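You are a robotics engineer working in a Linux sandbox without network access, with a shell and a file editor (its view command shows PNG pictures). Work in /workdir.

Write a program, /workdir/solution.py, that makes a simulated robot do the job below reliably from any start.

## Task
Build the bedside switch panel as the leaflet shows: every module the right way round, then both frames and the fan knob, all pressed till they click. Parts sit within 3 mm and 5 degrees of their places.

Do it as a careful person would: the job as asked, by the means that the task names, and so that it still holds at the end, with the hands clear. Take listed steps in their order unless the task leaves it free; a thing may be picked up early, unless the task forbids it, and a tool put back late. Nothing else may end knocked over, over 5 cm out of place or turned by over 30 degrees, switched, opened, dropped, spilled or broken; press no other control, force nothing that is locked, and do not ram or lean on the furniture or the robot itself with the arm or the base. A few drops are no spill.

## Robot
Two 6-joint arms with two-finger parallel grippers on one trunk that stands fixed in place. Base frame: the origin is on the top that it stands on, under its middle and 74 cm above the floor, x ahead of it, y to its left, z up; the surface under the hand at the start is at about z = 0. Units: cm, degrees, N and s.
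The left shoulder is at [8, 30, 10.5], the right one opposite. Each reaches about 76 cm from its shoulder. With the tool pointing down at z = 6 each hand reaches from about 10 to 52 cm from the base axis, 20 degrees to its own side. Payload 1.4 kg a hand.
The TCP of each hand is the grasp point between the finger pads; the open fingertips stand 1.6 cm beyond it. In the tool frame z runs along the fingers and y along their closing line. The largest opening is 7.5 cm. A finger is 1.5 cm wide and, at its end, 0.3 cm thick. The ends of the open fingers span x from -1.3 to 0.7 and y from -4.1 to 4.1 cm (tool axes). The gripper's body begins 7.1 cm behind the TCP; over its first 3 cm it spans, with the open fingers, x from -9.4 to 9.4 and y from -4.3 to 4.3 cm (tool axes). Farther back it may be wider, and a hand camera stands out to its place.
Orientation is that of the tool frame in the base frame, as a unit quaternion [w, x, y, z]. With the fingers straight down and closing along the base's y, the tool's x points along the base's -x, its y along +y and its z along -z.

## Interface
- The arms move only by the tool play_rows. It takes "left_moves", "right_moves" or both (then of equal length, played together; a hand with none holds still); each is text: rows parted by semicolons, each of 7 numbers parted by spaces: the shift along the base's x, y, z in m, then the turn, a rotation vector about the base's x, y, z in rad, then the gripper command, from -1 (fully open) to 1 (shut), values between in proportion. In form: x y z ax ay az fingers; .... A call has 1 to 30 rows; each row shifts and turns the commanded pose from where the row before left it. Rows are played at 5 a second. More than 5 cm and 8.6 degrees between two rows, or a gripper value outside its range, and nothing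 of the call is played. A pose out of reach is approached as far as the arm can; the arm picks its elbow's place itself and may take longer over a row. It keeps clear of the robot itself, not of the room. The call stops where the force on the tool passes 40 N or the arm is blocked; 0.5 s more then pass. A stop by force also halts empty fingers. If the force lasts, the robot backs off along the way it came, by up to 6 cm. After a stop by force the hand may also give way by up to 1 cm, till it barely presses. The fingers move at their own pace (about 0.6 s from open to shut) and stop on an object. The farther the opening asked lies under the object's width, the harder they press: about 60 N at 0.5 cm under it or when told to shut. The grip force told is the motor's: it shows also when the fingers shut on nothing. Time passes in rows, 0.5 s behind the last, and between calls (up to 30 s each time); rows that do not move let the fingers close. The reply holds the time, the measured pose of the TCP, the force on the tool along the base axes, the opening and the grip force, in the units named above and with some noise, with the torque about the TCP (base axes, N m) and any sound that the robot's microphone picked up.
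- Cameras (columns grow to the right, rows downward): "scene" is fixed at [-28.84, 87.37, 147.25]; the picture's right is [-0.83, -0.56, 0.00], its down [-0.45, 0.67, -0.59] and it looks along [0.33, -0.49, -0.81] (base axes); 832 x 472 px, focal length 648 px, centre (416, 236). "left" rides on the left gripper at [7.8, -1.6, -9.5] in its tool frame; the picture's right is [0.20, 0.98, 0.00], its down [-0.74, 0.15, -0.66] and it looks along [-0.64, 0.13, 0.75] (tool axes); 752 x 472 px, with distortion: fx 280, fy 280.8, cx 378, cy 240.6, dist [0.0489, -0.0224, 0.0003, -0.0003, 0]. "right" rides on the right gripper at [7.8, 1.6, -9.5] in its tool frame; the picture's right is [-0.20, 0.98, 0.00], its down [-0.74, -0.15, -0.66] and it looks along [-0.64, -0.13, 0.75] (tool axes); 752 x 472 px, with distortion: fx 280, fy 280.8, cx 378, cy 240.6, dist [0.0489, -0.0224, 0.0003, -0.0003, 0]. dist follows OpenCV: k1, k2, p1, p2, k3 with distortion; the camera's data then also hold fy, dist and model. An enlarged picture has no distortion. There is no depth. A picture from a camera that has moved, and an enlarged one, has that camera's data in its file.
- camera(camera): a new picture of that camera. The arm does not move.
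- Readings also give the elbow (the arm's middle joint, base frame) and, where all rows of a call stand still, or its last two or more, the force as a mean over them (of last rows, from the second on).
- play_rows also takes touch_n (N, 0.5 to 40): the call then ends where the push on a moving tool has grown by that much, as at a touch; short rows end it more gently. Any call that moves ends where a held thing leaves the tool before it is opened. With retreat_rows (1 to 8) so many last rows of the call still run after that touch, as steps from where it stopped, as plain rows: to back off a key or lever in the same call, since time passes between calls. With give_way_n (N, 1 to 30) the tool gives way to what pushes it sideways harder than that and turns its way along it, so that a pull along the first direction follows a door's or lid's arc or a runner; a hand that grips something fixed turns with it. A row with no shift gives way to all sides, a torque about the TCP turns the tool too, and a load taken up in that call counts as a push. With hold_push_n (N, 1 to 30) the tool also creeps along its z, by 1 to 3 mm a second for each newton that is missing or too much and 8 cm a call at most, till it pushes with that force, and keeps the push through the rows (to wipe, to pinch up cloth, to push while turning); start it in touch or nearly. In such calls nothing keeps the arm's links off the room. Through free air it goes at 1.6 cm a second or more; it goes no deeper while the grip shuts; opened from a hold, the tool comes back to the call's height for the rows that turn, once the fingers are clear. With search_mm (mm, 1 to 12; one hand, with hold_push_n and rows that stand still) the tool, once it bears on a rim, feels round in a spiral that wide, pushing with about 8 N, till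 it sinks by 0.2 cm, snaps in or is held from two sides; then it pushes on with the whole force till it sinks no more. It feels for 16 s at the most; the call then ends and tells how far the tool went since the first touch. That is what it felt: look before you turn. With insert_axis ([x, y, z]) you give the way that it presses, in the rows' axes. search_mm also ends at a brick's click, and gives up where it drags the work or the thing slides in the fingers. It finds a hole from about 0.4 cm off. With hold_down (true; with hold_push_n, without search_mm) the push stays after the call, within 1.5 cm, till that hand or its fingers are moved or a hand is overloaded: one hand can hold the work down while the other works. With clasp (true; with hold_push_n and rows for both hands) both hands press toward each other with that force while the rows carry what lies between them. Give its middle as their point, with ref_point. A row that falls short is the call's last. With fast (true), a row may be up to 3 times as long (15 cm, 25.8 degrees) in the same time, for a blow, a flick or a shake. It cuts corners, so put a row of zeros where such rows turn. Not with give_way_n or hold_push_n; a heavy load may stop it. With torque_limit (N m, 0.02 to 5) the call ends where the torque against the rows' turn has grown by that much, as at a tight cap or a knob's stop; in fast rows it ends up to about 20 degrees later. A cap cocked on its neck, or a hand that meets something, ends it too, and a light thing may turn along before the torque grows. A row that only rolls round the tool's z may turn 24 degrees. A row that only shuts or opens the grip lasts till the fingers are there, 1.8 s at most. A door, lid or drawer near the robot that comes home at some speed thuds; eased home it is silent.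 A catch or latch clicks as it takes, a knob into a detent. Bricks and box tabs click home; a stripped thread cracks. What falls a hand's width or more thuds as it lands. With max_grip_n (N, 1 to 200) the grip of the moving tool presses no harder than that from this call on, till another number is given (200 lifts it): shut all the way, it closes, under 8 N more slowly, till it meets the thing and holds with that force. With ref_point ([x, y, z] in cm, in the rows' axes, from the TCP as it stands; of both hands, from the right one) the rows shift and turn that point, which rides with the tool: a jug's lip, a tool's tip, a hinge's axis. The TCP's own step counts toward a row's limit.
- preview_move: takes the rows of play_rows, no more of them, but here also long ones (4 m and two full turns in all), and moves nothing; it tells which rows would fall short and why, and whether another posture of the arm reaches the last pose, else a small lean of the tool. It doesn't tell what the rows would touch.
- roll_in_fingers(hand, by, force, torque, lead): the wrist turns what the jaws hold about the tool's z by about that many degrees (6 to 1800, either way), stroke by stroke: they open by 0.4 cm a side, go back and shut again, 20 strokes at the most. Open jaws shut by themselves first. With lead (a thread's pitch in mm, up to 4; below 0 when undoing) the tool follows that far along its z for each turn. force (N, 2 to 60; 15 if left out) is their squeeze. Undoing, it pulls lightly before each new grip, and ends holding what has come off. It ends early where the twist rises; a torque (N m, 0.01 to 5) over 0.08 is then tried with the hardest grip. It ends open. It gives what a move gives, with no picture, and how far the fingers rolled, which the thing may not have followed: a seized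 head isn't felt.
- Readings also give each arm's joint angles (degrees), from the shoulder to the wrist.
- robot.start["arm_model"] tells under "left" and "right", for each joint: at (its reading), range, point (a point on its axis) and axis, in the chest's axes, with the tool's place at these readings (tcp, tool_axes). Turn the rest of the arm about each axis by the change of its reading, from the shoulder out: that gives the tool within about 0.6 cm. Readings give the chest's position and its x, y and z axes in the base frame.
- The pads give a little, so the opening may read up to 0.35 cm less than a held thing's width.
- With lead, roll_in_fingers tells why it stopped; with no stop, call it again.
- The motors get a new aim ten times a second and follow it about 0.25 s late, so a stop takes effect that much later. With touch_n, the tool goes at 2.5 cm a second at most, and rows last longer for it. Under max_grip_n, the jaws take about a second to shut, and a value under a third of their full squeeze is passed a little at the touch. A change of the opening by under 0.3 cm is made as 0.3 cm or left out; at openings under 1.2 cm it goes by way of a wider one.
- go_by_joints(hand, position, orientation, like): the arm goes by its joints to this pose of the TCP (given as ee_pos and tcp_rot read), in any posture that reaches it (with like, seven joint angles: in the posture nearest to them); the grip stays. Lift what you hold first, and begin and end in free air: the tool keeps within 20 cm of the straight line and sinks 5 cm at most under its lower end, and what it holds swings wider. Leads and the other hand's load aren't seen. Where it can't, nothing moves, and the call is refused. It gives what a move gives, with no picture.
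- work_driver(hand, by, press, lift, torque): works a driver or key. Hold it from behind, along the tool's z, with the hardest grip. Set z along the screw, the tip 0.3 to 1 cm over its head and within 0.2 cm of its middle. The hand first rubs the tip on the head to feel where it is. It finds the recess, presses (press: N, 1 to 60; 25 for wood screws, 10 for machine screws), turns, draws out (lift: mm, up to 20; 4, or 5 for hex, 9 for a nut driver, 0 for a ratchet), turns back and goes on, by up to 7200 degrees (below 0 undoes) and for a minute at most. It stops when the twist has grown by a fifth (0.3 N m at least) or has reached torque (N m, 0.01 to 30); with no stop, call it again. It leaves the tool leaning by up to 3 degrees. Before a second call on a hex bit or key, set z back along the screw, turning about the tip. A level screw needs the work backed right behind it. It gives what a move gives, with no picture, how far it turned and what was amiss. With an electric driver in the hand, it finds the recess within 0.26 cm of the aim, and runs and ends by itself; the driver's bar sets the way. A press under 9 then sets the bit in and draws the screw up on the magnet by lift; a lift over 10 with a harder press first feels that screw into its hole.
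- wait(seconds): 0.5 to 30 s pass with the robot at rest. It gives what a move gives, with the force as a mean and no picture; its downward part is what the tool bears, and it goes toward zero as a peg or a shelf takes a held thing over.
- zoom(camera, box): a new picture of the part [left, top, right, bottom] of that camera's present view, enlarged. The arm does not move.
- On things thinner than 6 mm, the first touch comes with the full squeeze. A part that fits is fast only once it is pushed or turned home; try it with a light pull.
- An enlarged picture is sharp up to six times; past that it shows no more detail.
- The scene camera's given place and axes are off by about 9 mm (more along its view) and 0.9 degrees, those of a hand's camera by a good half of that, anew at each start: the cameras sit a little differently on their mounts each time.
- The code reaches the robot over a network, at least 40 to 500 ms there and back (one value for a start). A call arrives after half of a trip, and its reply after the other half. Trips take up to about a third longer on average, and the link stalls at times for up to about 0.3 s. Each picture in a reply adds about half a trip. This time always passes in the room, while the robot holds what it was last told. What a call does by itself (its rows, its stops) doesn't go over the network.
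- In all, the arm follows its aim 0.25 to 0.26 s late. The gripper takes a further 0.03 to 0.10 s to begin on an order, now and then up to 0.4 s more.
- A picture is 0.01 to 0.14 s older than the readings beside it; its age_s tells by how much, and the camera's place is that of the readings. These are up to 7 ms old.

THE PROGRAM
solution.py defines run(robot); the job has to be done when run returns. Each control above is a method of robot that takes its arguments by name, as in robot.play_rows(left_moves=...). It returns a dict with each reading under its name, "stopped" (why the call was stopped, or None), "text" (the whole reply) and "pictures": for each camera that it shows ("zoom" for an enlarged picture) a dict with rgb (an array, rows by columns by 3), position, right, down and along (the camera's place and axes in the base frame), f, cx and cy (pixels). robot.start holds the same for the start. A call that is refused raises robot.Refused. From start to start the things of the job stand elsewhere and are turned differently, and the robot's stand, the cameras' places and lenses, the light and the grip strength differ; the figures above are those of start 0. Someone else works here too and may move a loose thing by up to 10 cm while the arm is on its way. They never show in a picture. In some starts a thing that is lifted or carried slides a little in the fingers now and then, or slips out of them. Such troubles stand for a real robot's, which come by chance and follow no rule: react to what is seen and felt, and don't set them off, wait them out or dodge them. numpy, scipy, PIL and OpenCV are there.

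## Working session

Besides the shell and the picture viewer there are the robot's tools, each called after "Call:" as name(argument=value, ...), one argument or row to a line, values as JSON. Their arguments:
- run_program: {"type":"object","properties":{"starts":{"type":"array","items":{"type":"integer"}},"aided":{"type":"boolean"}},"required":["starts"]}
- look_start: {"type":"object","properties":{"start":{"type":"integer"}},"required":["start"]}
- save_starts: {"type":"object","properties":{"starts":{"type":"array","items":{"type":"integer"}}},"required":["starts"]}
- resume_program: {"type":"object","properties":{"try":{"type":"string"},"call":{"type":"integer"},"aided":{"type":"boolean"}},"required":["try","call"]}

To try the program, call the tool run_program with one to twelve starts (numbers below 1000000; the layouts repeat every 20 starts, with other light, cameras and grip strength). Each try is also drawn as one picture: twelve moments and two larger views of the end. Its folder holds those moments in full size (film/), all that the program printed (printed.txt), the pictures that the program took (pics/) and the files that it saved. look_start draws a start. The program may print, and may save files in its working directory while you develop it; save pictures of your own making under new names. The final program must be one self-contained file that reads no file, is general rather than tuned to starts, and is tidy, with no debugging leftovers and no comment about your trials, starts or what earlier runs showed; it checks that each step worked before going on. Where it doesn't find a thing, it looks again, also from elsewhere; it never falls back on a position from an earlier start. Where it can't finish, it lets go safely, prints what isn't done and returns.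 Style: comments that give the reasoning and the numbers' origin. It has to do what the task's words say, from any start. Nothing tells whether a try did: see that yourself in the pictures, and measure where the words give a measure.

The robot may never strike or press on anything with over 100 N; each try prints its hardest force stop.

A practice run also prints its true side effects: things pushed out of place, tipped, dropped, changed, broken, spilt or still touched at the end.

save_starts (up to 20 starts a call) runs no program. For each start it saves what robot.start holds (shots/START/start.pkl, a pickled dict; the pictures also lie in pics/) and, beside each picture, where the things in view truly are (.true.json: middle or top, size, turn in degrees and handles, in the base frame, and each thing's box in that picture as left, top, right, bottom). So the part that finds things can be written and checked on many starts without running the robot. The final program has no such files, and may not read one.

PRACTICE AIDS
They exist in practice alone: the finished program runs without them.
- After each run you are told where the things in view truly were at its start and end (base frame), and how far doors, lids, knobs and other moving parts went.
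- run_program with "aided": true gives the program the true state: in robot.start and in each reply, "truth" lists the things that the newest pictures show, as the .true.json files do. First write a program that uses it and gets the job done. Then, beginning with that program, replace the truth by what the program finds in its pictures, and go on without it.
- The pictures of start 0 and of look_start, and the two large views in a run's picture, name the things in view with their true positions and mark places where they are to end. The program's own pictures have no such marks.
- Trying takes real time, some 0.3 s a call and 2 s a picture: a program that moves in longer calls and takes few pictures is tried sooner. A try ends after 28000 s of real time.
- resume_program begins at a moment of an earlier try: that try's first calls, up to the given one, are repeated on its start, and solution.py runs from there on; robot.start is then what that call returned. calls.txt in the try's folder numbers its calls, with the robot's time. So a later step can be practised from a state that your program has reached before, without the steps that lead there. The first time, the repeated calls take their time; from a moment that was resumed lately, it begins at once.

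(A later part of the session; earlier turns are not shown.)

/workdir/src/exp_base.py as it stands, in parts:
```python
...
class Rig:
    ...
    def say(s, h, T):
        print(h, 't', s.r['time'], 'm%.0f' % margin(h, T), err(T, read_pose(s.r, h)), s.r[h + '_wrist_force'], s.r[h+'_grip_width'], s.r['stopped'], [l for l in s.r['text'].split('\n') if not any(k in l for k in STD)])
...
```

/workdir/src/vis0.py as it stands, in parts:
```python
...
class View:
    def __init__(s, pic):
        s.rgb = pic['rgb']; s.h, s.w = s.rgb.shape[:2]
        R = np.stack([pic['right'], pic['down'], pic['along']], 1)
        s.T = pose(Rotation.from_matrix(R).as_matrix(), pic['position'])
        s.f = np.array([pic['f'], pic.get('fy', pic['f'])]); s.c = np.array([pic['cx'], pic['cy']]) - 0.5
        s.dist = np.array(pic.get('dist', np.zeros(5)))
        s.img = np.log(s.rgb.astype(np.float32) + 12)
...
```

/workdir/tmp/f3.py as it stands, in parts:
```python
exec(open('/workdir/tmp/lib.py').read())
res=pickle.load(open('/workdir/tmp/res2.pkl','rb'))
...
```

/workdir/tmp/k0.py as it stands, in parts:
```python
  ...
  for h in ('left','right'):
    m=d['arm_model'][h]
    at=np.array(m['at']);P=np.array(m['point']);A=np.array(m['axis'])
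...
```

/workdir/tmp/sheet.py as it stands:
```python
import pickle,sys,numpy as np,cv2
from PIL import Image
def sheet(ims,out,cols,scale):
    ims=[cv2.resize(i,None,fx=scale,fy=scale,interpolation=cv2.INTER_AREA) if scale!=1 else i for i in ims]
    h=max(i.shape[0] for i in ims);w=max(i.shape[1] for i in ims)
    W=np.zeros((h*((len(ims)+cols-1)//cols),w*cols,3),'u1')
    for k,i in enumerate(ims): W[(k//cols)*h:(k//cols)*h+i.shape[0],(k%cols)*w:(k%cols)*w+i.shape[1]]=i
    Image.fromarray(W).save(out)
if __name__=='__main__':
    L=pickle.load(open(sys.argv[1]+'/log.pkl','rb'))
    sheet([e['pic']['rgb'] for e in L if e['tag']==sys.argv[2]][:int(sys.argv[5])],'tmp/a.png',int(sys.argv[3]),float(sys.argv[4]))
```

```bash
mkdir -p /workdir/src/old; cd /workdir; mv src/kin.py src/exp_base.py src/vis0.py src/e1.py src/old/
cat > src/p1_geometry.py <<'E'
import heapq
import itertools

import cv2
import numpy as np
from scipy import fft, ndimage
from scipy.optimize import least_squares
from scipy.spatial.transform import Rotation

cv2.setNumThreads(1)

# ---------------------------------------------------------------- poses
# A pose is a 4 x 4 matrix, in cm. Most helpers also take stacks of poses.

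X, Y, Z = range(3)
UP = np.array([0.0, 0.0, 1.0])


def spin(axis, degrees):
    """The turn about one coordinate axis."""
    angle = np.radians(degrees)
    i, j = (axis + 1) % 3, (axis + 2) % 3
    T = np.zeros(np.shape(angle) + (4, 4))
    T[..., axis, axis] = T[..., 3, 3] = 1
    T[..., i, i] = T[..., j, j] = np.cos(angle)
    T[..., j, i] = np.sin(angle)
    T[..., i, j] = -np.sin(angle)
    return T


def shift(x=0.0, y=0.0, z=0.0):
    T = np.zeros(np.broadcast(x, y, z).shape + (4, 4)) + np.eye(4)
    T[..., X, 3], T[..., Y, 3], T[..., Z, 3] = x, y, z
    return T


def pose(rotation, position):
    T = np.eye(4)
    T[:3, :3], T[:3, 3] = rotation, position
    return T


def inv(T):
    return np.linalg.inv(T)


def apply(T, points):
    """Points (n x 3) carried by a pose or by each of a stack of poses."""
    return points @ np.swapaxes(T[..., :3, :3], -1, -2) + T[..., None, :3, 3]


def nudge(x):
    """The pose that six numbers stand for: a shift in cm and a rotation vector in degrees."""
    return pose(Rotation.from_rotvec(x[3:], degrees=True).as_matrix(), x[:3])


def gap(A, B):
    """The six numbers that lead from A to B, in A's axes."""
    D = inv(A) @ B
    return np.concatenate([D[..., :3, 3], Rotation.from_matrix(D[..., :3, :3]).as_rotvec(degrees=True)], -1)


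def apart(A, B):
    """The distance (cm) and the angle (degrees) between two poses."""
    x = gap(A, B)
    return np.linalg.norm(x[..., :3], axis=-1), np.linalg.norm(x[..., 3:], axis=-1)


def wrap(degrees):
    return (degrees + 180.0) % 360.0 - 180.0


def heading(vector):
    return np.degrees(np.arctan2(vector[..., Y], vector[..., X]))


def tool_pose(position, yaw, lean=0.0):
    """Fingers down. At yaw 0 the camera is on the robot's side; a lean over 0 lowers the camera."""
    return shift(*position) @ spin(Z, yaw) @ spin(Y, 180.0 - lean)


# ---------------------------------------------------------------- the arms
# Link lengths and ranges are those of robot.start["arm_model"], with the joints counted from the
# posture in which the upper arm stands upright and the rest points ahead.

SIDE = {"left": 1.0, "right": -1.0}
SHOULDER, UPPER_ARM, FOREARM, WRIST, HAND = 2.0, 26.4, (24.5, 6.0), 7.4, (4.4, 0.0, 16.63)
LOWEST = np.array([-148.0, -88.0, -62.0, -88.0, -88.0, -118.0])  # the elbow kept 14 degrees bent
HIGHEST = np.array([148.0, 118.0, 85.0, 88.0, 88.0, 118.0])


def arm_root(hand):
    return np.array([6.0, 30.0 * SIDE[hand], 10.5])


def links(hand, q):
    """The poses of shoulder, elbow, the two wrist joints and the tool at the joint angles q."""
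    shoulder = shift(*arm_root(hand)) @ spin(Z, q[..., 0]) @ shift(SHOULDER) @ spin(Y, q[..., 1])
    elbow = shoulder @ shift(z=UPPER_ARM) @ spin(Y, q[..., 2])
    pitch = elbow @ shift(FOREARM[0], 0, FOREARM[1]) @ spin(Y, q[..., 3])
    roll = pitch @ shift(WRIST) @ spin(Z, q[..., 4]) @ spin(X, q[..., 5]) @ spin(Y, 90.0)
    return shoulder, elbow, pitch, roll, roll @ shift(*HAND)


def forward(hand, q):
    return links(hand, q)[-1]


def inverse(hand, T):
    """The joint angles for a tool pose, elbow up. Out of reach, the elbow comes out of its range."""
    wrist = T[..., :3, 3] - T[..., :3, :3] @ HAND - arm_root(hand)
    swing = heading(wrist)
    M = spin(Z, -swing) @ T @ spin(Y, -90.0)
    pitch = np.arctan2(-M[..., 2, 0], M[..., 0, 0])
    out = np.hypot(wrist[..., X], wrist[..., Y]) - SHOULDER - WRIST * np.cos(pitch)
    up = wrist[..., Z] + WRIST * np.sin(pitch)
    reach, forearm = np.hypot(out, up), np.hypot(*FOREARM)

    def corner(a, b, opposite):
        return np.arccos(np.clip((a ** 2 + b ** 2 - opposite ** 2) / (2 * a * b), -1, 1))

    upper = np.arctan2(out, up) - corner(UPPER_ARM, reach, forearm)
    elbow = np.pi - corner(UPPER_ARM, forearm, reach) - np.arctan2(*FOREARM)
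    rest = [upper, elbow, pitch - upper - elbow, np.arcsin(np.clip(M[..., 1, 0], -1, 1)),
            np.arctan2(-M[..., 1, 2], M[..., 1, 1])]
    return wrap(np.stack([swing, *np.degrees(rest)], -1))


def leeway(q):
    """How many degrees the joint nearest to its limit has left."""
    return np.minimum(q - LOWEST, HIGHEST - q).min(-1)


def weight_torques(hand, q):
    """The torque (N m) of the arm's weight about each joint, from rough link masses."""
    shoulder, elbow, pitch, roll, tool = links(hand, q)
    at = [T[..., :3, 3] for T in (shoulder, elbow, pitch, roll)]
    masses = [(1.5, (at[0] + at[1]) / 2), (1.0, (at[1] + at[2]) / 2), (0.5, (at[2] + at[3]) / 2),
              (0.4, at[3]), (0.7, at[3] + roll[..., :3, :3] @ [0.5, 0.0, 8.0])]
    axes = [shoulder[..., :3, Y]] * 3 + [pitch[..., :3, Z], tool[..., :3, Z]]
    torques = [sum(0.0981 * kg * (np.cross(UP, centre - point) * axis).sum(-1) for kg, centre in masses[joint:])
               for joint, (point, axis) in enumerate(zip(at + at[3:], axes))]
    return np.stack([0 * torques[0], *torques], -1)
E
cat > src/p2_models.py <<'E'


# ---------------------------------------------------------------- shapes of the things
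# Sizes in cm, measured by fitting these shapes to close pictures. Every shape has its origin in
# the middle of its top face, z out of that face and y the way its mark has to point.

class Shape:
    """Boxes (for hiding and for clearance) and edges (for fitting to pictures).

    An edge is its two ends and the outward normals of the two faces that meet in it. It shows where
    one of these faces does; a rounded edge shows only as an outline, where just one of them does.
    """

    def __init__(self, boxes, edges, spacing, rounded=()):
        self.boxes = np.array(boxes, float)
        self.edges = np.array(list(edges) + list(rounded), float)
        self.corners = np.array([corner for box in self.boxes for corner in itertools.product(*box.T)])
        self.middle = (self.corners.min(0) + self.corners.max(0)) / 2
        self.radius = np.linalg.norm(self.corners - self.middle, axis=1).max()
        self.spacing = spacing
        run = self.edges[:, 1] - self.edges[:, 0]
        length = np.linalg.norm(run, axis=1)
        counts = np.maximum(1, np.round(length / spacing)).astype(int)
        index = np.repeat(np.arange(len(counts)), counts)
        part = np.concatenate([(np.arange(count) + 0.5) / count for count in counts])
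        self.points = self.edges[index, 0] + part[:, None] * run[index]
        self.along = (run / length[:, None])[index]
        self.normals = self.edges[index, 2:]
        self.rounded = index >= len(edges)


def box(width, length, low, high, x=0.0, y=0.0):
    return [(x - width / 2, y - length / 2, low), (x + width / 2, y + length / 2, high)]


def box_edges(corners, inward=False):
    corners, axes, edges = np.array(corners), np.eye(3), []
    for k, a, b in itertools.product(range(3), (0, 1), (0, 1)):
        i, j = (k + 1) % 3, (k + 2) % 3
        ends = [end[k] * axes[k] + corners[a, i] * axes[i] + corners[b, j] * axes[j] for end in corners]
        normals = np.array([(2 * a - 1) * axes[i], (2 * b - 1) * axes[j]])
        edges.append([*ends, *(normals * [-1, -1, 1] if inward else normals)])
    return edges


def line_loop(points, z):
    """The outline of something drawn on a face that looks up."""
    points = [(x, y, z) for x, y in points]
    return [[a, b, UP, UP] for a, b in zip(points, points[1:] + points[:1])]


def rectangle(width, length, z, x=0.0, y=0.0):
    return line_loop([(x + i * width / 2, y + j * length / 2) for i, j in ((-1, -1), (1, -1), (1, 1), (-1, 1))], z)


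def top_and_sides(edges, z):
    """Leaves out the edges that lie at height z, where one box sits against another."""
    return [edge for edge in edges if not edge[0][Z] == edge[1][Z] == z]


def module_shape(width, body_width, shaft=0.0):
    cap, body = box(width, CAP_LENGTH, -CAP_HEIGHT, 0), box(body_width, BODY_LENGTH, -MODULE_HEIGHT, -CAP_HEIGHT)
    edges = box_edges(cap) + top_and_sides(box_edges(body), -CAP_HEIGHT)
    return Shape([cap, body] + [box(0.6, 0.6, 0, shaft)] * (shaft > 0), edges, 0.35)


def frame_shape():
    (width, length), (inner_width, inner_length) = FRAME_OUTER, FRAME_INNER
    bars = [box(width, (length - inner_length) / 2, -FRAME_HEIGHT, 0, y=side * (length + inner_length) / 4)
            for side in (-1, 1)]
    bars += [box((width - inner_width) / 2, length, -FRAME_HEIGHT, 0, x=side * (width + inner_width) / 4)
             for side in (-1, 1)]
    edges = box_edges(box(width, length, -FRAME_HEIGHT, 0))
    edges += box_edges(box(inner_width, inner_length, -FRAME_HEIGHT, 0), inward=True)
    return Shape(bars, edges, 0.6)


def knob_shape():
    ring = spin(Z, np.arange(24) * 15.0)[:, :3, X]
    rims, sides = [], []
    for before, here, after in zip(np.roll(ring, 1, 0), ring, np.roll(ring, -1, 0)):
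        top, foot = KNOB_RADIUS * np.array([here, after]), KNOB_RADIUS * np.array([here, after]) - KNOB_HEIGHT * UP
        rims += [[*top, here + after, UP], [*foot, here + after, -UP]]
        sides.append([top[0], foot[0], before + here, here + after])
    slabs = [box(2 * KNOB_RADIUS * np.cos(a), 2 * KNOB_RADIUS * np.sin(a), -KNOB_HEIGHT, 0)
             for a in np.radians([20, 45, 70])]
    return Shape(slabs, rims, 0.35, sides)


def panel_shape():
    block = box(20.0, 19.0, -PANEL_TOP, 0)
    edges = top_and_sides(box_edges(block), -PANEL_TOP) + line_loop([(-1.15, -7.7), (0, -9.2), (1.15, -7.7)], 0)
    for _, u, v, ways in SLOTS:
        edges += rectangle(ways * PITCH - WALL, SLOT_LENGTH, RIM, u * PITCH, v * ROW)
    return Shape([block], edges, 0.7)


CAP_LENGTH, CAP_HEIGHT, BODY_LENGTH, MODULE_HEIGHT = 4.5, 0.9, 3.85, 3.3
FRAME_OUTER, FRAME_INNER, FRAME_HEIGHT = (15.6, 5.8), (13.45, 4.6), 1.0
KNOB_RADIUS, KNOB_HEIGHT = 1.4, 1.8
PANEL_TOP, RIM, PITCH, ROW, WALL, SLOT_LENGTH = 4.0, 0.2, 2.23, 4.3, 0.24, 3.92
BOARD_TOP = 0.8

# The leaflet's steps 2 to 5, in their order. With the panel's arrow towards the reader: the kind,
# its place from left to right in pitches, its row (1 is the far one) and how many ways it takes.
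SLOTS = [("regulator", 0.0, 1, 2), ("lamp", -1.5, 1, 1), ("lamp", -2.5, 1, 1),
         ("privacy", 1.5, 1, 1), ("lamp", 2.5, 1, 1),
         ("blank", -0.5, -1, 1), ("service", -1.5, -1, 1), ("charger", -2.5, -1, 1),
         ("socket", 2.0, -1, 2), ("lamp", 0.5, -1, 1)]

SINGLE, SOCKET, REGULATOR = module_shape(2.2, 1.87), module_shape(4.4, 4.1), module_shape(4.4, 4.1, 1.1)
FRAME, KNOB, PANEL = frame_shape(), knob_shape(), panel_shape()
BOARD = Shape([box(22.0, 26.0, -BOARD_TOP, 0)], rectangle(22.0, 26.0, 0), 1.0)
E
cat > src/p3_vision.py <<'E'


# ---------------------------------------------------------------- fitting shapes to pictures

class Thing:
    """A shape at a pose in the base frame."""

    def __init__(self, shape, T, kind=None):
        self.shape, self.T, self.kind = shape, T, kind

    @property
    def middle(self):
        return apply(self.T, self.shape.middle[None])[0]


class View:
    """A picture with the camera's pose (T) and a mask of what the fingers leave in sight."""

    def __init__(self, picture):
        self.rgb = picture["rgb"]
        # In the logarithm an edge is as strong in shadow as in light; 12 levels damp the grain.
        self.image = np.log(self.rgb.astype(np.float32) + 12)
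        self.size = np.array(self.rgb.shape[1::-1])
        self.focal = np.array([picture["f"], picture.get("fy", picture["f"])])
        self.centre = np.array([picture["cx"], picture["cy"]]) - 0.5
        self.distortion = picture.get("dist", (0.0, 0.0))[:2]
        axes = np.stack([picture["right"], picture["down"], picture["along"]], 1)
        self.T = self.told = pose(Rotation.from_matrix(axes).as_matrix(), picture["position"])
        self.clear = np.ones(self.rgb.shape[:2], np.uint8)

    def project(self, points):
        local = (points - self.T[:3, 3]) @ self.T[:3, :3]
        ray = local[..., :2] / np.maximum(local[..., 2:], 0.1)
        square = np.minimum((ray ** 2).sum(-1, keepdims=True), 3.0)  # the picture's corner is at 2.5
        return ray * (1 + self.distortion[0] * square + self.distortion[1] * square ** 2) * self.focal + self.centre

    def sample(self, pixels, image=None, border=cv2.BORDER_REPLICATE):
        grid = pixels.astype(np.float32).reshape(len(pixels), -1, 2)
        image = self.image if image is None else image
        return cv2.remap(image, grid, None, cv2.INTER_LINEAR, borderMode=border).reshape(*pixels.shape[:-1], -1)

    def shows(self, points, things):
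        """Which points are in the picture and hidden neither by the fingers nor by the things."""
        shown = self.sample(self.project(points), self.clear, cv2.BORDER_CONSTANT)[:, 0] > 0
        for thing in things:
            back = inv(thing.T)
            local = apply(back, points)
            ray = apply(back, self.T[None, :3, 3]) - local + 1e-9
            # Boxes are shrunk a little, so that they don't hide their own edges.
            ends = (thing.shape.boxes[:, :, None] + np.array([0.03, -0.03])[:, None, None] - local) / ray
            enters, leaves = ends.min(1).max(-1), ends.max(1).min(-1)
            shown &= ~((leaves > np.maximum(enters, 0)) & (enters < 1)).any(0)
        return shown


def edges_in_sight(view, thing, others):
    shape = thing.shape
    to_eye = apply(inv(thing.T), view.T[None, :3, 3]) - shape.points
    facing = (shape.normals * to_eye[:, None]).sum(-1) > 0
    index = np.flatnonzero(np.where(shape.rounded, facing[:, 0] != facing[:, 1], facing.any(1)))
    if len(index) == 0:
        return index
    return index[view.shows(apply(thing.T, shape.points[index]), [thing, *others])]


def probe(view, thing, index, reach):
    """Looks across each edge point, `reach` cm either way, for the three strongest steps in colour.

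    Gives their offsets in pixels, their strengths, how the point moves across its edge with each
    of the pose's six numbers, and the pixels per cm there.
    """
    points, along = thing.shape.points[index], thing.shape.along[index]
    moves = [np.broadcast_to(axis, points.shape) for axis in np.eye(3)]
    moves += [np.radians(np.cross(axis, points)) for axis in np.eye(3)] + [along]
    pixels = view.project(apply(thing.T, points))
    flow = (view.project(apply(thing.T, points + 1e-3 * np.array(moves))) - pixels) / 1e-3
    tangent = flow[6] / (np.linalg.norm(flow[6], axis=1, keepdims=True) + 1e-9)
    normal = tangent[:, ::-1] * [-1, 1]
    slopes = (flow[:6] * normal).sum(-1).T
    scale = np.linalg.norm(slopes[:, :3], axis=1)
    half = int(np.clip(reach * np.median(scale), 2, 40)) + 2
    steps = np.arange(-half, half + 1.0)
    spread = np.linspace(-0.4, 0.4, 5)[:, None, None] * thing.shape.spacing * flow[6]
    profile = view.sample((pixels + spread)[:, :, None] + steps[:, None] * normal[:, None]).mean(0)
    contrast = np.linalg.norm(profile[:, 2:] - profile[:, :-2], axis=-1)
    before, here, after = contrast[:, :-2], contrast[:, 1:-1], contrast[:, 2:]
    peak = (here >= before) & (here > after)
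    offsets = steps[2:-2] + 0.5 * peak * (before - after) / np.minimum(before - 2 * here + after, -1e-6)
    # Steps of 0.25 in the logarithm stand well over the grain; stronger ones count little more.
    strength = peak * here ** 2 / (here ** 2 + 0.25 ** 2)
    best = np.argsort(-strength, axis=1)[:, :3]
    return np.take_along_axis(offsets, best, 1), np.take_along_axis(strength, best, 1), slopes, scale


class Fit:
    """A pose found by `fit`: how well it matches (0 to 1), on how many points, how firmly."""

    def __init__(self, T, score=0.0, count=0, information=np.zeros((6, 6))):
        self.T, self.score, self.count, self.information = T, score, count, information


def fit(shape, T, views, others, reaches, slack):
    """Moves a shape from the pose T till its edges lie on the pictures' edges.

    Each round searches as far as the next of `reaches` (cm). `slack` is how far the pose is
    expected to be off, as a covariance of its six numbers.
    """
    thing, stiffness = Thing(shape, T), inv(slack)
    for reach in reaches:
        sights = [(view, edges_in_sight(view, thing, others)) for view in views]
        found = [probe(view, thing, index, reach) for view, index in sights if len(index) > 3]
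        if not found:
            return Fit(T)
        offsets, strength, slopes, scale = (np.concatenate(part) for part in zip(*found))
        strayed, x = gap(T, thing.T), np.zeros(6)
        for part in (0.5, 0.35, 0.25):
            width = np.maximum(part * reach * scale, 0.6)[:, None]
            pull = strength * np.exp(-0.5 * ((offsets - (slopes @ x)[:, None]) / width) ** 2)
            total = pull.sum(1) + 1e-9
            aim = (pull * offsets).sum(1) / total
            weighted = slopes.T * (total / (total + 0.3) / width[:, 0] ** 2)
            information = weighted @ slopes
            x = np.linalg.solve(information + stiffness, weighted @ aim - stiffness @ strayed)
        thing.T = thing.T @ nudge(x)
    width = np.maximum(0.06 * scale, 0.8)[:, None]
    match = (strength * np.exp(-0.5 * ((offsets - (slopes @ x)[:, None]) / width) ** 2)).max(1)
    return Fit(thing.T, match.mean(), len(match), information)


def slack_of(T, along, up, tilt, turn):
    """The covariance for a thing that lies on a level face: cm along and up, degrees of tilt and turn."""
    axes = np.kron(np.eye(2), T[:3, :3])
    return axes.T @ np.diag(np.square([along, along, up, tilt, tilt, turn])) @ axes


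def edge_map(views, area, z, cell, blur):
    """The edges of the plane at height z, as seen from above and averaged over the views.

    Each cell holds its edge's direction as a complex number of twice that angle, so that
    both signs of a step add up while grain and edges at other heights cancel out.
    """
    xs, ys = (np.arange(low, high, cell) for low, high in zip(*area))
    points = np.stack([*np.meshgrid(xs, ys, indexing="ij"), np.full((len(xs), len(ys)), z)], -1)
    field, total = 0.0, 0.0
    for view in views:
        pixels = view.project(points)
        plan = cv2.GaussianBlur(view.sample(pixels), (0, 0), 0.6)
        slope = np.gradient(plan, axis=0) + 1j * np.gradient(plan, axis=1)
        ray = view.T[:3, 3] - points
        # A view counts by how finely it shows the cell: in full from about 20 cm, looking down.
        weight = np.minimum(1, 20 * ray[..., Z] / (ray ** 2).sum(-1))
        weight *= cv2.erode(view.sample(pixels, view.clear, cv2.BORDER_CONSTANT), np.ones((3, 3)))
        field = field + weight * (slope ** 2).sum(-1) / ((np.abs(slope) ** 2).sum(-1) + 0.1 ** 2)
        total = total + weight
    return ndimage.gaussian_filter(field / (total + 0.15), blur / cell)


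def search(shape, rest, views, area, yaws, cell, blur, count):
    """The likeliest poses of a shape that lies as in `rest`, at any of the yaws, within an area."""
    points, along = apply(rest, shape.points), shape.along @ rest[:3, :3].T
    level = (np.abs(along[:, Z]) < 0.2) & (points[:, Z] > points[:, Z].max() - 0.5)
    points, along = points[level], along[level]
    field = edge_map(views, area, points[:, Z].mean(), cell, blur)
    size = [fft.next_fast_len(n + int(shape.radius / cell)) for n in field.shape]
    spectrum = fft.fft2(field.astype(np.complex64), size)
    scores = []
    for yaw in yaws:
        template = np.zeros(size, np.complex64)
        cells = np.round(apply(spin(Z, yaw), points)[:, :2] / cell).astype(int)
        np.add.at(template, tuple(cells.T), -np.exp(2j * np.radians(heading(along) + yaw)))
        scores.append(fft.ifft2(spectrum * np.conj(fft.fft2(template))).real[:field.shape[0], :field.shape[1]])
    scores = np.array(scores) / len(points)
    peaks = np.argwhere(scores == ndimage.maximum_filter(scores, (3, 7, 7), mode="wrap"))
    peaks = peaks[np.argsort(-scores[tuple(peaks.T)])[:count]]
    return [shift(area[0][X] + i * cell, area[0][Y] + j * cell) @ spin(Z, yaws[k]) @ rest for k, i, j in peaks]
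E
cat > tmp/L.py <<'E'
import glob,pickle,time,sys,os
for _f in sorted(glob.glob('/workdir/src/p[0-9]*.py')): exec(compile(open(_f).read(),_f,'exec'))
sys.path.insert(0,'/workdir/tmp')
from sheet import sheet
np.set_printoptions(precision=2, suppress=True, linewidth=200)
def finger_mask(h,view,half=False):
    m=np.zeros(view.rgb.shape[:2],'u1')
    P=np.array([[290,170],[70,350],[130,472],[640,472],[640,400],[465,200],[425,230],[420,380],[270,400],[315,200]],float)
    if h=='right': P[:,0]=755-P[:,0]
    P=(P-[378,240])/280*view.focal+view.centre
    cv2.fillPoly(m,[P.astype(int)],1);m=1-cv2.dilate(m,np.ones((21,21)))
    m[:3]=m[-3:]=0;m[:,:3]=m[:,-3:]=0
    return m
def draw(view,things,im=None,col=(0,255,0),z=1,others=None):
    if im is None: im=cv2.resize((255*(view.rgb/255.)**0.7).astype('u1'),None,fx=z,fy=z,interpolation=cv2.INTER_CUBIC)
    for t in things:
        i=edges_in_sight(view,t,[o for o in (things if others is None else others) if o is not t])
        for p in (view.project(apply(t.T,t.shape.points[i]))+.5)*z: cv2.circle(im,(int(p[0]),int(p[1])),1,col,-1)
    return im
STARTS=(0,1,3,7,9,10,13,14,15,16,17,18)
def load(s,run='010'): return pickle.load(open(f'/workdir/runs/{run}_start{s}/log.pkl','rb'))
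E
cat > tmp/t1.py <<'E'
exec(open('/workdir/tmp/L.py').read())
ims=[]
for s in STARTS:
    L=load(s)
    for h in SIDE:
        e=[e for e in L if e['cam']==h and e['tag']=='survey'][2]
        tr=[t for t in e['truth'] if t['name']=='switch panel'][0]
        v=View(e['pic']);v.clear=finger_mask(h,v)
        t0=time.time()
        C=search(PANEL,shift(z=4),[v],((12,-24),(48,24)),np.arange(0,360,4.),0.25,0.3,8)
        t1=time.time()
        F=[fit(PANEL,T,[v],[],(1.5,1,.7,.5,.3,.2,.2),slack_of(T,2,1.5,5,4)) for T in C]
        b=max(F,key=lambda f:f.score)
        print(s,h,'%.1f %.1f'%(t1-t0,time.time()-t1),np.array([f.score for f in F]),b.count,gap(shift(*tr['centre'][:2],4)@spin(Z,tr['yaw']),b.T))
        ims.append(draw(v,[Thing(PANEL,b.T)])[:300])
sheet(ims,'/workdir/tmp/a.png',4,0.6)
E
python3 tmp/t1.py
```

```text
0 left 0.2 0.1 [0.87 0.77 0.46 0.43 0.62 0.59 0.53 0.37] 278 [ 0.99  0.63  0.54  0.86 -0.52 -2.77]
0 right 0.1 0.1 [0.62 0.59 0.43 0.45 0.39 0.31 0.31 0.26] 253 [ 0.74  0.07 -0.59 -1.33 -0.05 -2.81]
1 left 0.1 0.1 [0.88 0.77 0.43 0.56 0.58 0.4  0.41 0.45] 223 [-1.81 -0.23 -0.78 -2.55  2.44  0.03]
1 right 0.1 0.1 [0.86 0.5  0.38 0.75 0.41 0.37 0.3  0.42] 225 [-1.56  0.44  1.14  4.68  1.76  0.19]
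3 left 0.1 0.1 [0.85 0.77 0.6  0.62 0.57 0.52 0.37 0.63] 225 [ 0.02 -0.25 -0.15 -0.08 -0.32 -0.43]
3 right 0.1 0.1 [0.87 0.79 0.36 0.35 0.31 0.29 0.3  0.29] 203 [ 0.82  0.22 -0.28 -1.78 -1.82 -3.57]
7 left 0.1 0.1 [0.84 0.79 0.41 0.37 0.39 0.46 0.41 0.42] 231 [ 0.3  -0.05  0.68  1.02  0.37 -0.63]
7 right 0.1 0.1 [0.89 0.77 0.45 0.45 0.45 0.38 0.37 0.48] 253 [ 0.02 -1.14  0.2  -2.37 -0.77  3.83]
9 left 0.1 0.1 [0.86 0.75 0.28 0.52 0.25 0.54 0.41 0.29] 230 [ 0.76 -1.05 -0.9  -1.94 -2.37  2.59]
9 right 0.1 0.1 [0.9  0.84 0.34 0.4  0.4  0.42 0.52 0.39] 241 [-0.91  1.01  0.86  1.19  1.16 -3.2 ]
10 left 0.1 0.1 [0.51 0.76 0.49 0.5  0.5  0.71 0.43 0.28] 227 [-1.56 -0.47  0.6  -0.46  3.31  2.9 ]
10 right 0.1 0.1 [0.5  0.41 0.3  0.31 0.48 0.38 0.35 0.38] 278 [-0.55  0.66  0.75  3.79  0.08 -0.47]
13 left 0.1 0.1 [0.76 0.34 0.32 0.75 0.37 0.28 0.24 0.25] 155 [ 2.09 -0.98  0.85 -1.2  -2.48 -2.75]
13 right 0.1 0.1 [0.88 0.36 0.87 0.38 0.36 0.33 0.31 0.25] 164 [ 0.34  2.3  -0.08  2.89 -3.82  1.87]
14 left 0.1 0.1 [0.55 0.54 0.49 0.38 0.48 0.85 0.38 0.39] 231 [-0.13 -2.83  1.29 -3.85 -3.07 -1.16]
14 right 0.1 0.1 [0.83 0.77 0.52 0.43 0.42 0.35 0.48 0.33] 238 [ 1.24  0.15  0.02  0.06 -1.04 -1.6 ]
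15 left 0.1 0.1 [0.84 0.24 0.75 0.38 0.2  0.42 0.34 0.5 ] 177 [ 0.26 -0.7   0.8  -1.65 -1.81 -1.97]
15 right 0.1 0.1 [0.91 0.37 0.81 0.33 0.56 0.56 0.58 0.56] 158 [ 1.27  0.1   0.07 -1.93  0.    0.87]
16 left 0.1 0.1 [0.71 0.31 0.63 0.45 0.5  0.43 0.4  0.43] 268 [ 3.66  0.76  1.    6.83 -4.53 -1.29]
16 right 0.1 0.1 [0.75 0.7  0.38 0.48 0.47 0.47 0.5  0.42] 259 [ 0.89  0.57 -0.4   0.2  -0.79  2.7 ]
17 left 0.1 0.1 [0.84 0.74 0.41 0.51 0.4  0.51 0.45 0.42] 219 [-0.32 -0.11 -0.08 -1.24  0.75 -5.26]
17 right 0.1 0.1 [0.74 0.65 0.49 0.44 0.44 0.4  0.49 0.34] 220 [-0.05  0.16 -0.39 -0.99 -1.41  7.8 ]
18 left 0.1 0.1 [0.86 0.76 0.32 0.36 0.49 0.54 0.54 0.4 ] 279 [-0.29  0.11 -0.11 -0.87 -0.38  0.12]
18 right 0.1 0.1 [0.8  0.75 0.5  0.53 0.5  0.48 0.44 0.43] 253 [-0.66  0.34  0.34  0.86  1.   -1.61]
```

```bash
cd /workdir; cat > src/p4_calib.py <<'E'


# ---------------------------------------------------------------- where the hands truly are

class Calibration:
    """What parts an arm's readings from the truth: an offset and a sag in each joint, and the
    camera's seat on the hand."""

    # Spreads of the offsets (degrees), of the camera's seat (cm, degrees) and of the sag (degrees
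    # per N m), after the errors that the robot's description gives.
    SPREAD = np.array([2.5] * 6 + [0.35] * 3 + [0.4] * 3 + [0.3, 0.3, 0.5])

    def __init__(self, hand, seat):
        self.hand, self.told_seat, self.errors = hand, seat, np.zeros(len(self.SPREAD))

    @property
    def seat(self):
        return self.told_seat @ nudge(self.errors[6:12])

    def bend(self, q):
        return self.errors[:6] + np.r_[0, self.errors[12:], 0, 0] * weight_torques(self.hand, q)

    def true(self, read):
        """The true pose of the tool for a pose that is read."""
        q = inverse(self.hand, read)
        return forward(self.hand, q + self.bend(q))

    def joints(self, T):
        """The joint angles that are read when the tool truly is at T."""
        q = inverse(self.hand, T)
        return q - self.bend(q)

    def camera(self, told):
        """The true pose of the camera for a pose that a picture tells."""
        return self.true(told @ inv(self.told_seat)) @ self.seat


class Sighting:
    """A landmark as one view shows it: its pose from the camera, and a weight for that pose."""

    def __init__(self, view, landmark, found):
        self.view, self.landmark, self.seen = view, landmark, inv(view.T) @ found.T
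        # Play in the joints leaves each view about 0.05 cm and 0.15 degrees off on its own.
        lever = np.eye(6)
        lever[:3, 3:] = np.radians(np.cross(np.eye(3), inv(self.seen)[:3, 3]))
        play = lever @ np.diag(np.square([0.05] * 3 + [0.15] * 3)) @ lever.T
        values, vectors = np.linalg.eigh(inv(inv(found.information + 1e-6 * np.eye(6)) + play))
        self.weight = np.sqrt(np.abs(values))[:, None] * vectors.T


def adjust(calibrations, sightings):
    """Finds the arms' errors and the landmarks' places on the table that best explain all sightings.

    Gives each sighting's misfit, in units of its own spread.
    """
    landmarks = list(dict.fromkeys(sighting.landmark for sighting in sightings))
    places, size = [landmark.T for landmark in landmarks], len(Calibration.SPREAD)
    told = np.array([sighting.view.told for sighting in sightings])
    seen = np.array([sighting.seen for sighting in sightings])
    weights = np.array([sighting.weight for sighting in sightings])
    hands = np.array([sighting.view.hand for sighting in sightings])

    def misfits(x):
        cameras = told.copy()
        for calibration, errors in zip(calibrations, x[:2 * size].reshape(2, size)):
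            calibration.errors = errors * Calibration.SPREAD
            mine = hands == calibration.hand
            cameras[mine] = calibration.camera(told[mine])
        for landmark, place, (ahead, left, turn) in zip(landmarks, places, x[2 * size:].reshape(-1, 3)):
            landmark.T = place @ shift(ahead, left) @ spin(Z, turn)
        gaps = gap(cameras @ seen, np.array([sighting.landmark.T for sighting in sightings]))
        return (weights @ gaps[..., None])[..., 0]

    def residuals(x):
        errors = misfits(x)
        # A sighting that is far off is a wrong one, and is given ever less say.
        errors /= (1 + (errors ** 2).sum(1, keepdims=True) / 16) ** 0.25
        return np.r_[errors.ravel(), x[:2 * size], x[2 * size:] / 10]

    start = np.concatenate([c.errors / Calibration.SPREAD for c in calibrations] + [np.zeros(3 * len(landmarks))])
    return np.linalg.norm(misfits(least_squares(residuals, start, ftol=1e-4).x), axis=1)


def level(T, z):
    """The pose T laid flat at height z."""
    return shift(*T[:2, 3], z) @ spin(Z, heading(T[:3, X]))


def best_fit(shape, poses, views, others, reaches, spreads):
    fits = [fit(shape, T, views, others, reaches, slack_of(T, *spreads)) for T in poses]
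    return max(fits, key=lambda found: found.score * min(1, found.count / 60))


def find_panel(view):
    """The empty panel in one view whose camera may still be 2 cm and 6 degrees off."""
    reaches, spreads = (1.5, 1.0, 0.7, 0.5, 0.3, 0.2, 0.2), (2.0, 1.5, 5.0, 4.0)
    poses = search(PANEL, shift(z=PANEL_TOP), [view], ((10, -25), (50, 25)), np.arange(0, 360, 4.0), 0.25, 0.3, 10)
    best = best_fit(PANEL, poses, [view], [], reaches, spreads)
    # The slots repeat, so a fit can lock a pitch off, or half a turn.
    for _ in range(3):
        poses = [best.T @ spin(Z, turn) @ shift(step * PITCH, rise)
                 for turn in (0, 180) for step, rise in ((0, 0), (-1, 0), (1, 0), (0, -0.7), (0, 0.7))]
        best = max(best, best_fit(PANEL, poses, [view], [], reaches, spreads), key=lambda found: found.score)
    return best
E
cat >> tmp/L.py <<'E'
def read_pose(r,h):
    q=r[h+'_tcp_rot'];return pose(Rotation.from_quat([*q[1:],q[0]]).as_matrix(),r[h+'_ee_pos'])
def mkviews(L,tags=('survey',)):
    V=[]
    for e in L:
        if e['tag'] in tags:
            v=View(e['pic']);v.hand=e['cam'];v.clear=finger_mask(v.hand,v);v.truth=e['truth'];v.tag=e['tag'];v.read=e['read'];V.append(v)
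    return V
def mkcal(L):
    return {h:Calibration(h,inv(read_pose(e['read'],h))@View(e['pic']).told) for h in SIDE for e in [[e for e in L if e['cam']==h][0]]}
E
cat > tmp/t2.py <<'E'
exec(open('/workdir/tmp/L.py').read())
out={}
for s in STARTS:
    L=load(s);V=mkviews(L);cal=mkcal(L);t0=time.time()
    def place():
        for v in V: v.T=cal[v.hand].camera(v.told)
    first=[(v,find_panel(v)) for v in (V[2],V[9])]
    panel=Thing(PANEL,level(first[0][1].T,4))
    m=adjust(list(cal.values()),[Sighting(v,panel,f) for v,f in first]);place()
    print(s,[round(f.score,2) for v,f in first],m)
    marks=[panel]
    for rnd,(reach,sp) in enumerate((((1,.7,.5,.3,.2),(1,.7,2,2)),((.7,.5,.3,.2),(.5,.3,1,1)),((.4,.3,.2),(.3,.2,.7,.7)))):
        S=[]
        for v in V:
            for t in marks:
                f=fit(t.shape,t.T,[v],[o for o in marks if o is not t],reach,slack_of(t.T,*sp))
                if f.score>0.55 and f.count>(60 if t is panel else 30): S.append(Sighting(v,t,f))
        m=adjust(list(cal.values()),S);place()
        if rnd==0:
            for sd in (1,-1):
                area=((8,0),(58,52)) if sd>0 else ((8,-52),(58,0))
                C=search(BOARD,shift(z=.8),V,area,np.arange(0,180,2.),0.25,0.25,5)
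                f=best_fit(BOARD,C,V,[panel],(1,.6,.4,.3),(1,.05,.1,2))
                marks.append(Thing(BOARD,level(f.T,.8)));print('   board %.2f'%f.score,f.count,f.T[:3,3],heading(f.T[:3,0]).round(1))
    print('  ',len(S),np.sort(m).round(1)[[len(m)//2,-3,-2,-1]],'%.1fs'%(time.time()-t0))
    for h in SIDE: print('  ',cal[h].errors)
    for t,n in zip(marks,('switch panel','parts board','parts board')):
        tr=min((x for x in V[-1].truth if x['name']==n),key=lambda x:np.hypot(*(x['centre'][:2]-t.T[:2,3])))
        print('   ',n,t.T[:2,3]-tr['centre'][:2],wrap(2*(heading(t.T[:3,0])-tr['yaw'])).round(1)/2,end='')
    print()
    out[s]=({h:(c.told_seat,c.errors) for h,c in cal.items()},[t.T for t in marks])
pickle.dump(out,open('/workdir/tmp/cal.pkl','wb'))
E
python3 tmp/t2.py
```

```text
0 [np.float64(0.87), np.float64(0.62)] [0.01 0.04]
   board 0.47 442 [35.84 28.86  0.64] 90.7
   board 0.44 522 [ 35.42 -20.6    0.84] 90.9
   26 [2.7 3.9 4.1 7.2] 3.1s
   [ 0.85 -1.69  0.91  0.7  -0.28 -2.71  0.27 -0.24 -0.07 -0.09  0.15 -0.06  0.18  0.05  0.03]
   [ 1.74 -0.72 -0.79 -0.55 -0.37 -2.4  -0.11  0.48  0.23  0.27 -0.15 -0.15  0.14 -0.06 -0.  ]
    switch panel [-0.05  0.36] 1.05    parts board [-0.64  0.39] 0.7    parts board [0.4  0.32] 1.45
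1 [np.float64(0.88), np.float64(0.86)] [0.19 0.19]
   board 0.49 464 [35.99 22.06  0.78] 86.0
   board 0.42 490 [ 34.31 -25.06   0.71] 86.4
   28 [2.5 4.9 5.  6.9] 2.8s
   [-2.48 -0.63 -0.66 -2.59 -0.12  0.46 -0.13  0.13  0.03 -0.06  0.34  0.35  0.07 -0.05 -0.14]
   [-3.4  -1.35  1.09  2.29  2.63 -0.43 -0.11  0.2   0.66  0.2  -0.29 -0.21  0.19  0.07  0.58]
    switch panel [ 0.06 -0.9 ] -2.8    parts board [ 1.1  -1.19] -3.05    parts board [-1.05 -1.24] -2.2
3 [np.float64(0.85), np.float64(0.87)] [0.09 0.15]
   board 0.39 607 [36.26 18.1   0.62] 90.1
   board 0.39 424 [ 35.18 -30.95   0.76] 90.4
   29 [2.6 3.9 6.3 7.6] 2.7s
   [-0.27 -1.04  0.04 -0.19 -0.5  -0.3  -0.15  0.27 -0.02 -0.14  0.14  0.16  0.16 -0.    0.02]
   [ 1.13 -0.68 -0.75  0.48 -2.03 -2.15  0.7   0.17  0.19  0.36  0.09 -0.25  0.12 -0.05  0.31]
    switch panel [ 0.02 -0.14] -0.35    parts board [ 0.07 -0.06] -0.05    parts board [ 0.12 -0.14] 0.1
7 [np.float64(0.84), np.float64(0.89)] [0.08 0.12]
   board 0.43 548 [34.84 19.01  0.75] 91.2
   board 0.52 427 [ 36.   -32.73   0.77] 94.5
   27 [2.2 3.9 4.5 7.5] 2.8s
   [ 1.31 -1.39  0.99  0.09 -1.02 -0.63 -0.02  0.14  0.45 -0.19 -0.03 -0.05  0.12  0.1  -0.23]
   [ 1.34 -0.83  0.4  -2.12 -1.64  3.46 -0.57  0.54  0.69 -0.15 -0.12  0.24  0.11  0.05  0.42]
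    switch panel [0.37 0.43] 1.25    parts board [-0.23  0.44] 0.95    parts board [0.75 0.4 ] 0.7
9 [np.float64(0.86), np.float64(0.9)] [0.09 0.05]
   board 0.46 418 [35.14 33.51  0.75] 90.3
   board 0.42 593 [ 33.74 -16.1    0.79] 84.5
   26 [3.  4.7 4.8 5.2] 3.0s
   [-1.28 -1.16 -0.35  0.63  1.93  2.06 -0.04  0.33 -0.22  0.    0.43  0.45  0.13 -0.03  0.05]
   [-0.36 -0.85  1.05  0.1   0.94 -3.19 -0.07 -0.01 -0.09  0.4  -0.18 -0.24  0.07  0.08 -0.13]
    switch panel [-0.49  0.01] -0.4    parts board [-0.44  0.08] -0.95    parts board [-0.6  -0.03] 0.05
10 [np.float64(0.76), np.float64(0.5)] [0.16 0.27]
   board 0.44 600 [33.85 14.71  0.81] 91.7
   board 0.52 350 [38.16 -9.88  0.69] 90.5
   27 [2.1 4.2 5.5 7.8] 2.9s
   [ 1.   -0.98  0.01  3.18  1.48  1.7   0.07  0.1  -0.07 -0.11 -0.1  -0.05  0.08 -0.    0.05]
   [ 2.1  -0.7  -0.16 -1.44  0.25  0.28 -0.21  0.18  0.36  0.41  0.1   0.18  0.07 -0.01  0.04]
    switch panel [0.03 1.06] 2.3    parts board [-0.92  1.16] 1.95    parts board [ 2.35 23.1 ] 1.8
13 [np.float64(0.76), np.float64(0.88)] [0.13 0.18]
   board 0.33 333 [23.18 16.7   0.89] -0.4
   board 0.42 386 [ 26.89 -30.98   0.73] 90.1
   17 [1.8 2.7 2.8 2.9] 2.6s
   [ 0.19 -0.31  0.68 -3.6   1.02 -2.12  0.34  0.68  1.21 -0.24  0.08 -0.16  0.09  0.05 -0.09]
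   [ 1.02 -1.26 -0.4  -3.4  -1.49  2.66  0.02  0.27  0.35 -0.03 -0.17 -0.06  0.1  -0.01 -0.09]
    switch panel [1.63 0.07] -0.1    parts board [-3.41 -0.64] 89.9    parts board [1.53 0.02] 0.1
14 [np.float64(0.85), np.float64(0.83)] [0.13 0.07]
   board 0.42 448 [32.94 29.3   0.71] 91.3
   board 0.46 498 [ 33.78 -20.45   0.71] 88.8
   30 [ 2.7  4.8 16.8 17.2] 2.9s
   [ 1.28 -2.23  1.31  3.43 -0.04 -1.73  0.38  0.07  0.38  0.06  0.55  0.27  0.21  0.12  0.39]
   [ 1.65 -1.03 -0.62  1.08  1.69 -2.2  -0.22 -0.39 -0.36 -0.1  -0.23 -0.2   0.16 -0.03  0.3 ]
    switch panel [-1.34  0.99] 2.3    parts board [-2.24  0.92] 1.6    parts board [-0.56  0.9 ] 2.35
15 [np.float64(0.84), np.float64(0.91)] [0.19 0.18]
   board 0.44 572 [30.35 13.79  0.73] 89.7
   board 0.51 419 [ 31.2  -35.88   0.78] 91.5
   25 [1.9 2.9 3.4 3.5] 2.6s
   [-0.54 -0.85  0.32 -0.19  2.53 -2.08 -0.22 -0.    0.03  0.42  0.24  0.22  0.09  0.02  0.06]
   [ 1.16 -0.71 -0.12 -1.06 -1.14  1.77  0.59 -0.   -0.01  0.11 -0.06 -0.21  0.1  -0.02  0.15]
    switch panel [0.39 0.1 ] 0.15    parts board [0.09 0.24] 0.4    parts board [0.56 0.1 ] 0.65
16 [np.float64(0.71), np.float64(0.75)] [0.38 0.1 ]
   board 0.43 367 [37.97  8.16  0.65] 93.2
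   board 0.39 516 [ 34.73 -21.69   0.77] 84.9
   22 [ 2.6  3.9  7.9 11.2] 2.9s
   [ 3.91 -0.52  0.97  6.66 -0.98 -0.57 -0.11  0.11 -0.08  0.28 -0.31 -0.25  0.01  0.13  0.46]
   [ 3.56 -1.19 -0.37  0.64 -0.18  3.45  0.71 -0.31 -0.35  0.11  0.29  0.1   0.1  -0.02 -0.01]
    switch panel [-1.96  1.44] 3.05    parts board [  3.19 -20.31] 3.15    parts board [-0.58  1.48] 3.1
17 [np.float64(0.84), np.float64(0.74)] [0.12 0.12]
   board 0.42 500 [35.47 25.86  0.68] 97.6
   board 0.38 511 [ 35.2  -24.89   0.69] 87.8
   27 [ 2.8  5.5  9.2 10.6] 2.9s
   [ 0.13 -1.07  0.03  0.47  1.51 -5.49  0.01 -0.75 -0.39 -0.48 -0.52 -0.62  0.06  0.02 -0.33]
   [ 0.61 -0.99 -0.62  0.5  -0.94  7.45 -0.71 -0.38 -0.19 -0.49 -0.03  0.48  0.09 -0.03 -0.01]
    switch panel [0.2  0.22] 0.6    parts board [-0.19  0.32] 0.15    parts board [0.19 0.09] -0.25
18 [np.float64(0.86), np.float64(0.8)] [0.04 0.05]
   board 0.50 442 [35.66 29.59  0.68] 94.1
   board 0.45 528 [ 34.62 -21.98   0.71] 85.4
   29 [2.1 6.1 6.1 8.5] 2.9s
   [-1.1  -1.36  0.1  -0.32  0.58 -0.35 -0.24 -0.11 -0.15 -0.07  0.15  0.22  0.15  0.02  0.09]
   [-0.52 -1.34  0.52  1.21  0.6  -1.64  0.1   0.16  0.18 -0.42  0.03 -0.05  0.13  0.07  0.05]
    switch panel [-0.24 -0.21] -0.5    parts board [ 0.   -0.19] -0.5    parts board [-0.62 -0.34] -1.1
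```

```bash
cd /workdir; cat >> tmp/L.py <<'E'
def setup(s,tags=('survey',)):
    L=load(s);V=mkviews(L,tags);C,M=pickle.load(open('/workdir/tmp/cal.pkl','rb'))[s]
    cal={h:Calibration(h,C[h][0]) for h in SIDE}
    for h in SIDE: cal[h].errors=C[h][1]
    for v in V: v.T=cal[v.hand].camera(v.told)
    return V,cal,[Thing(sh,T) for sh,T in zip((PANEL,BOARD,BOARD),M)]
E
python3 - <<'E'
exec(open('/workdir/tmp/L.py').read())
V,cal,M=setup(14)
sheet([draw(v,M)[:330] for v in V[:6]+V[7:9]],'tmp/a.png',2,1)
E
```

```text
(no output)
```

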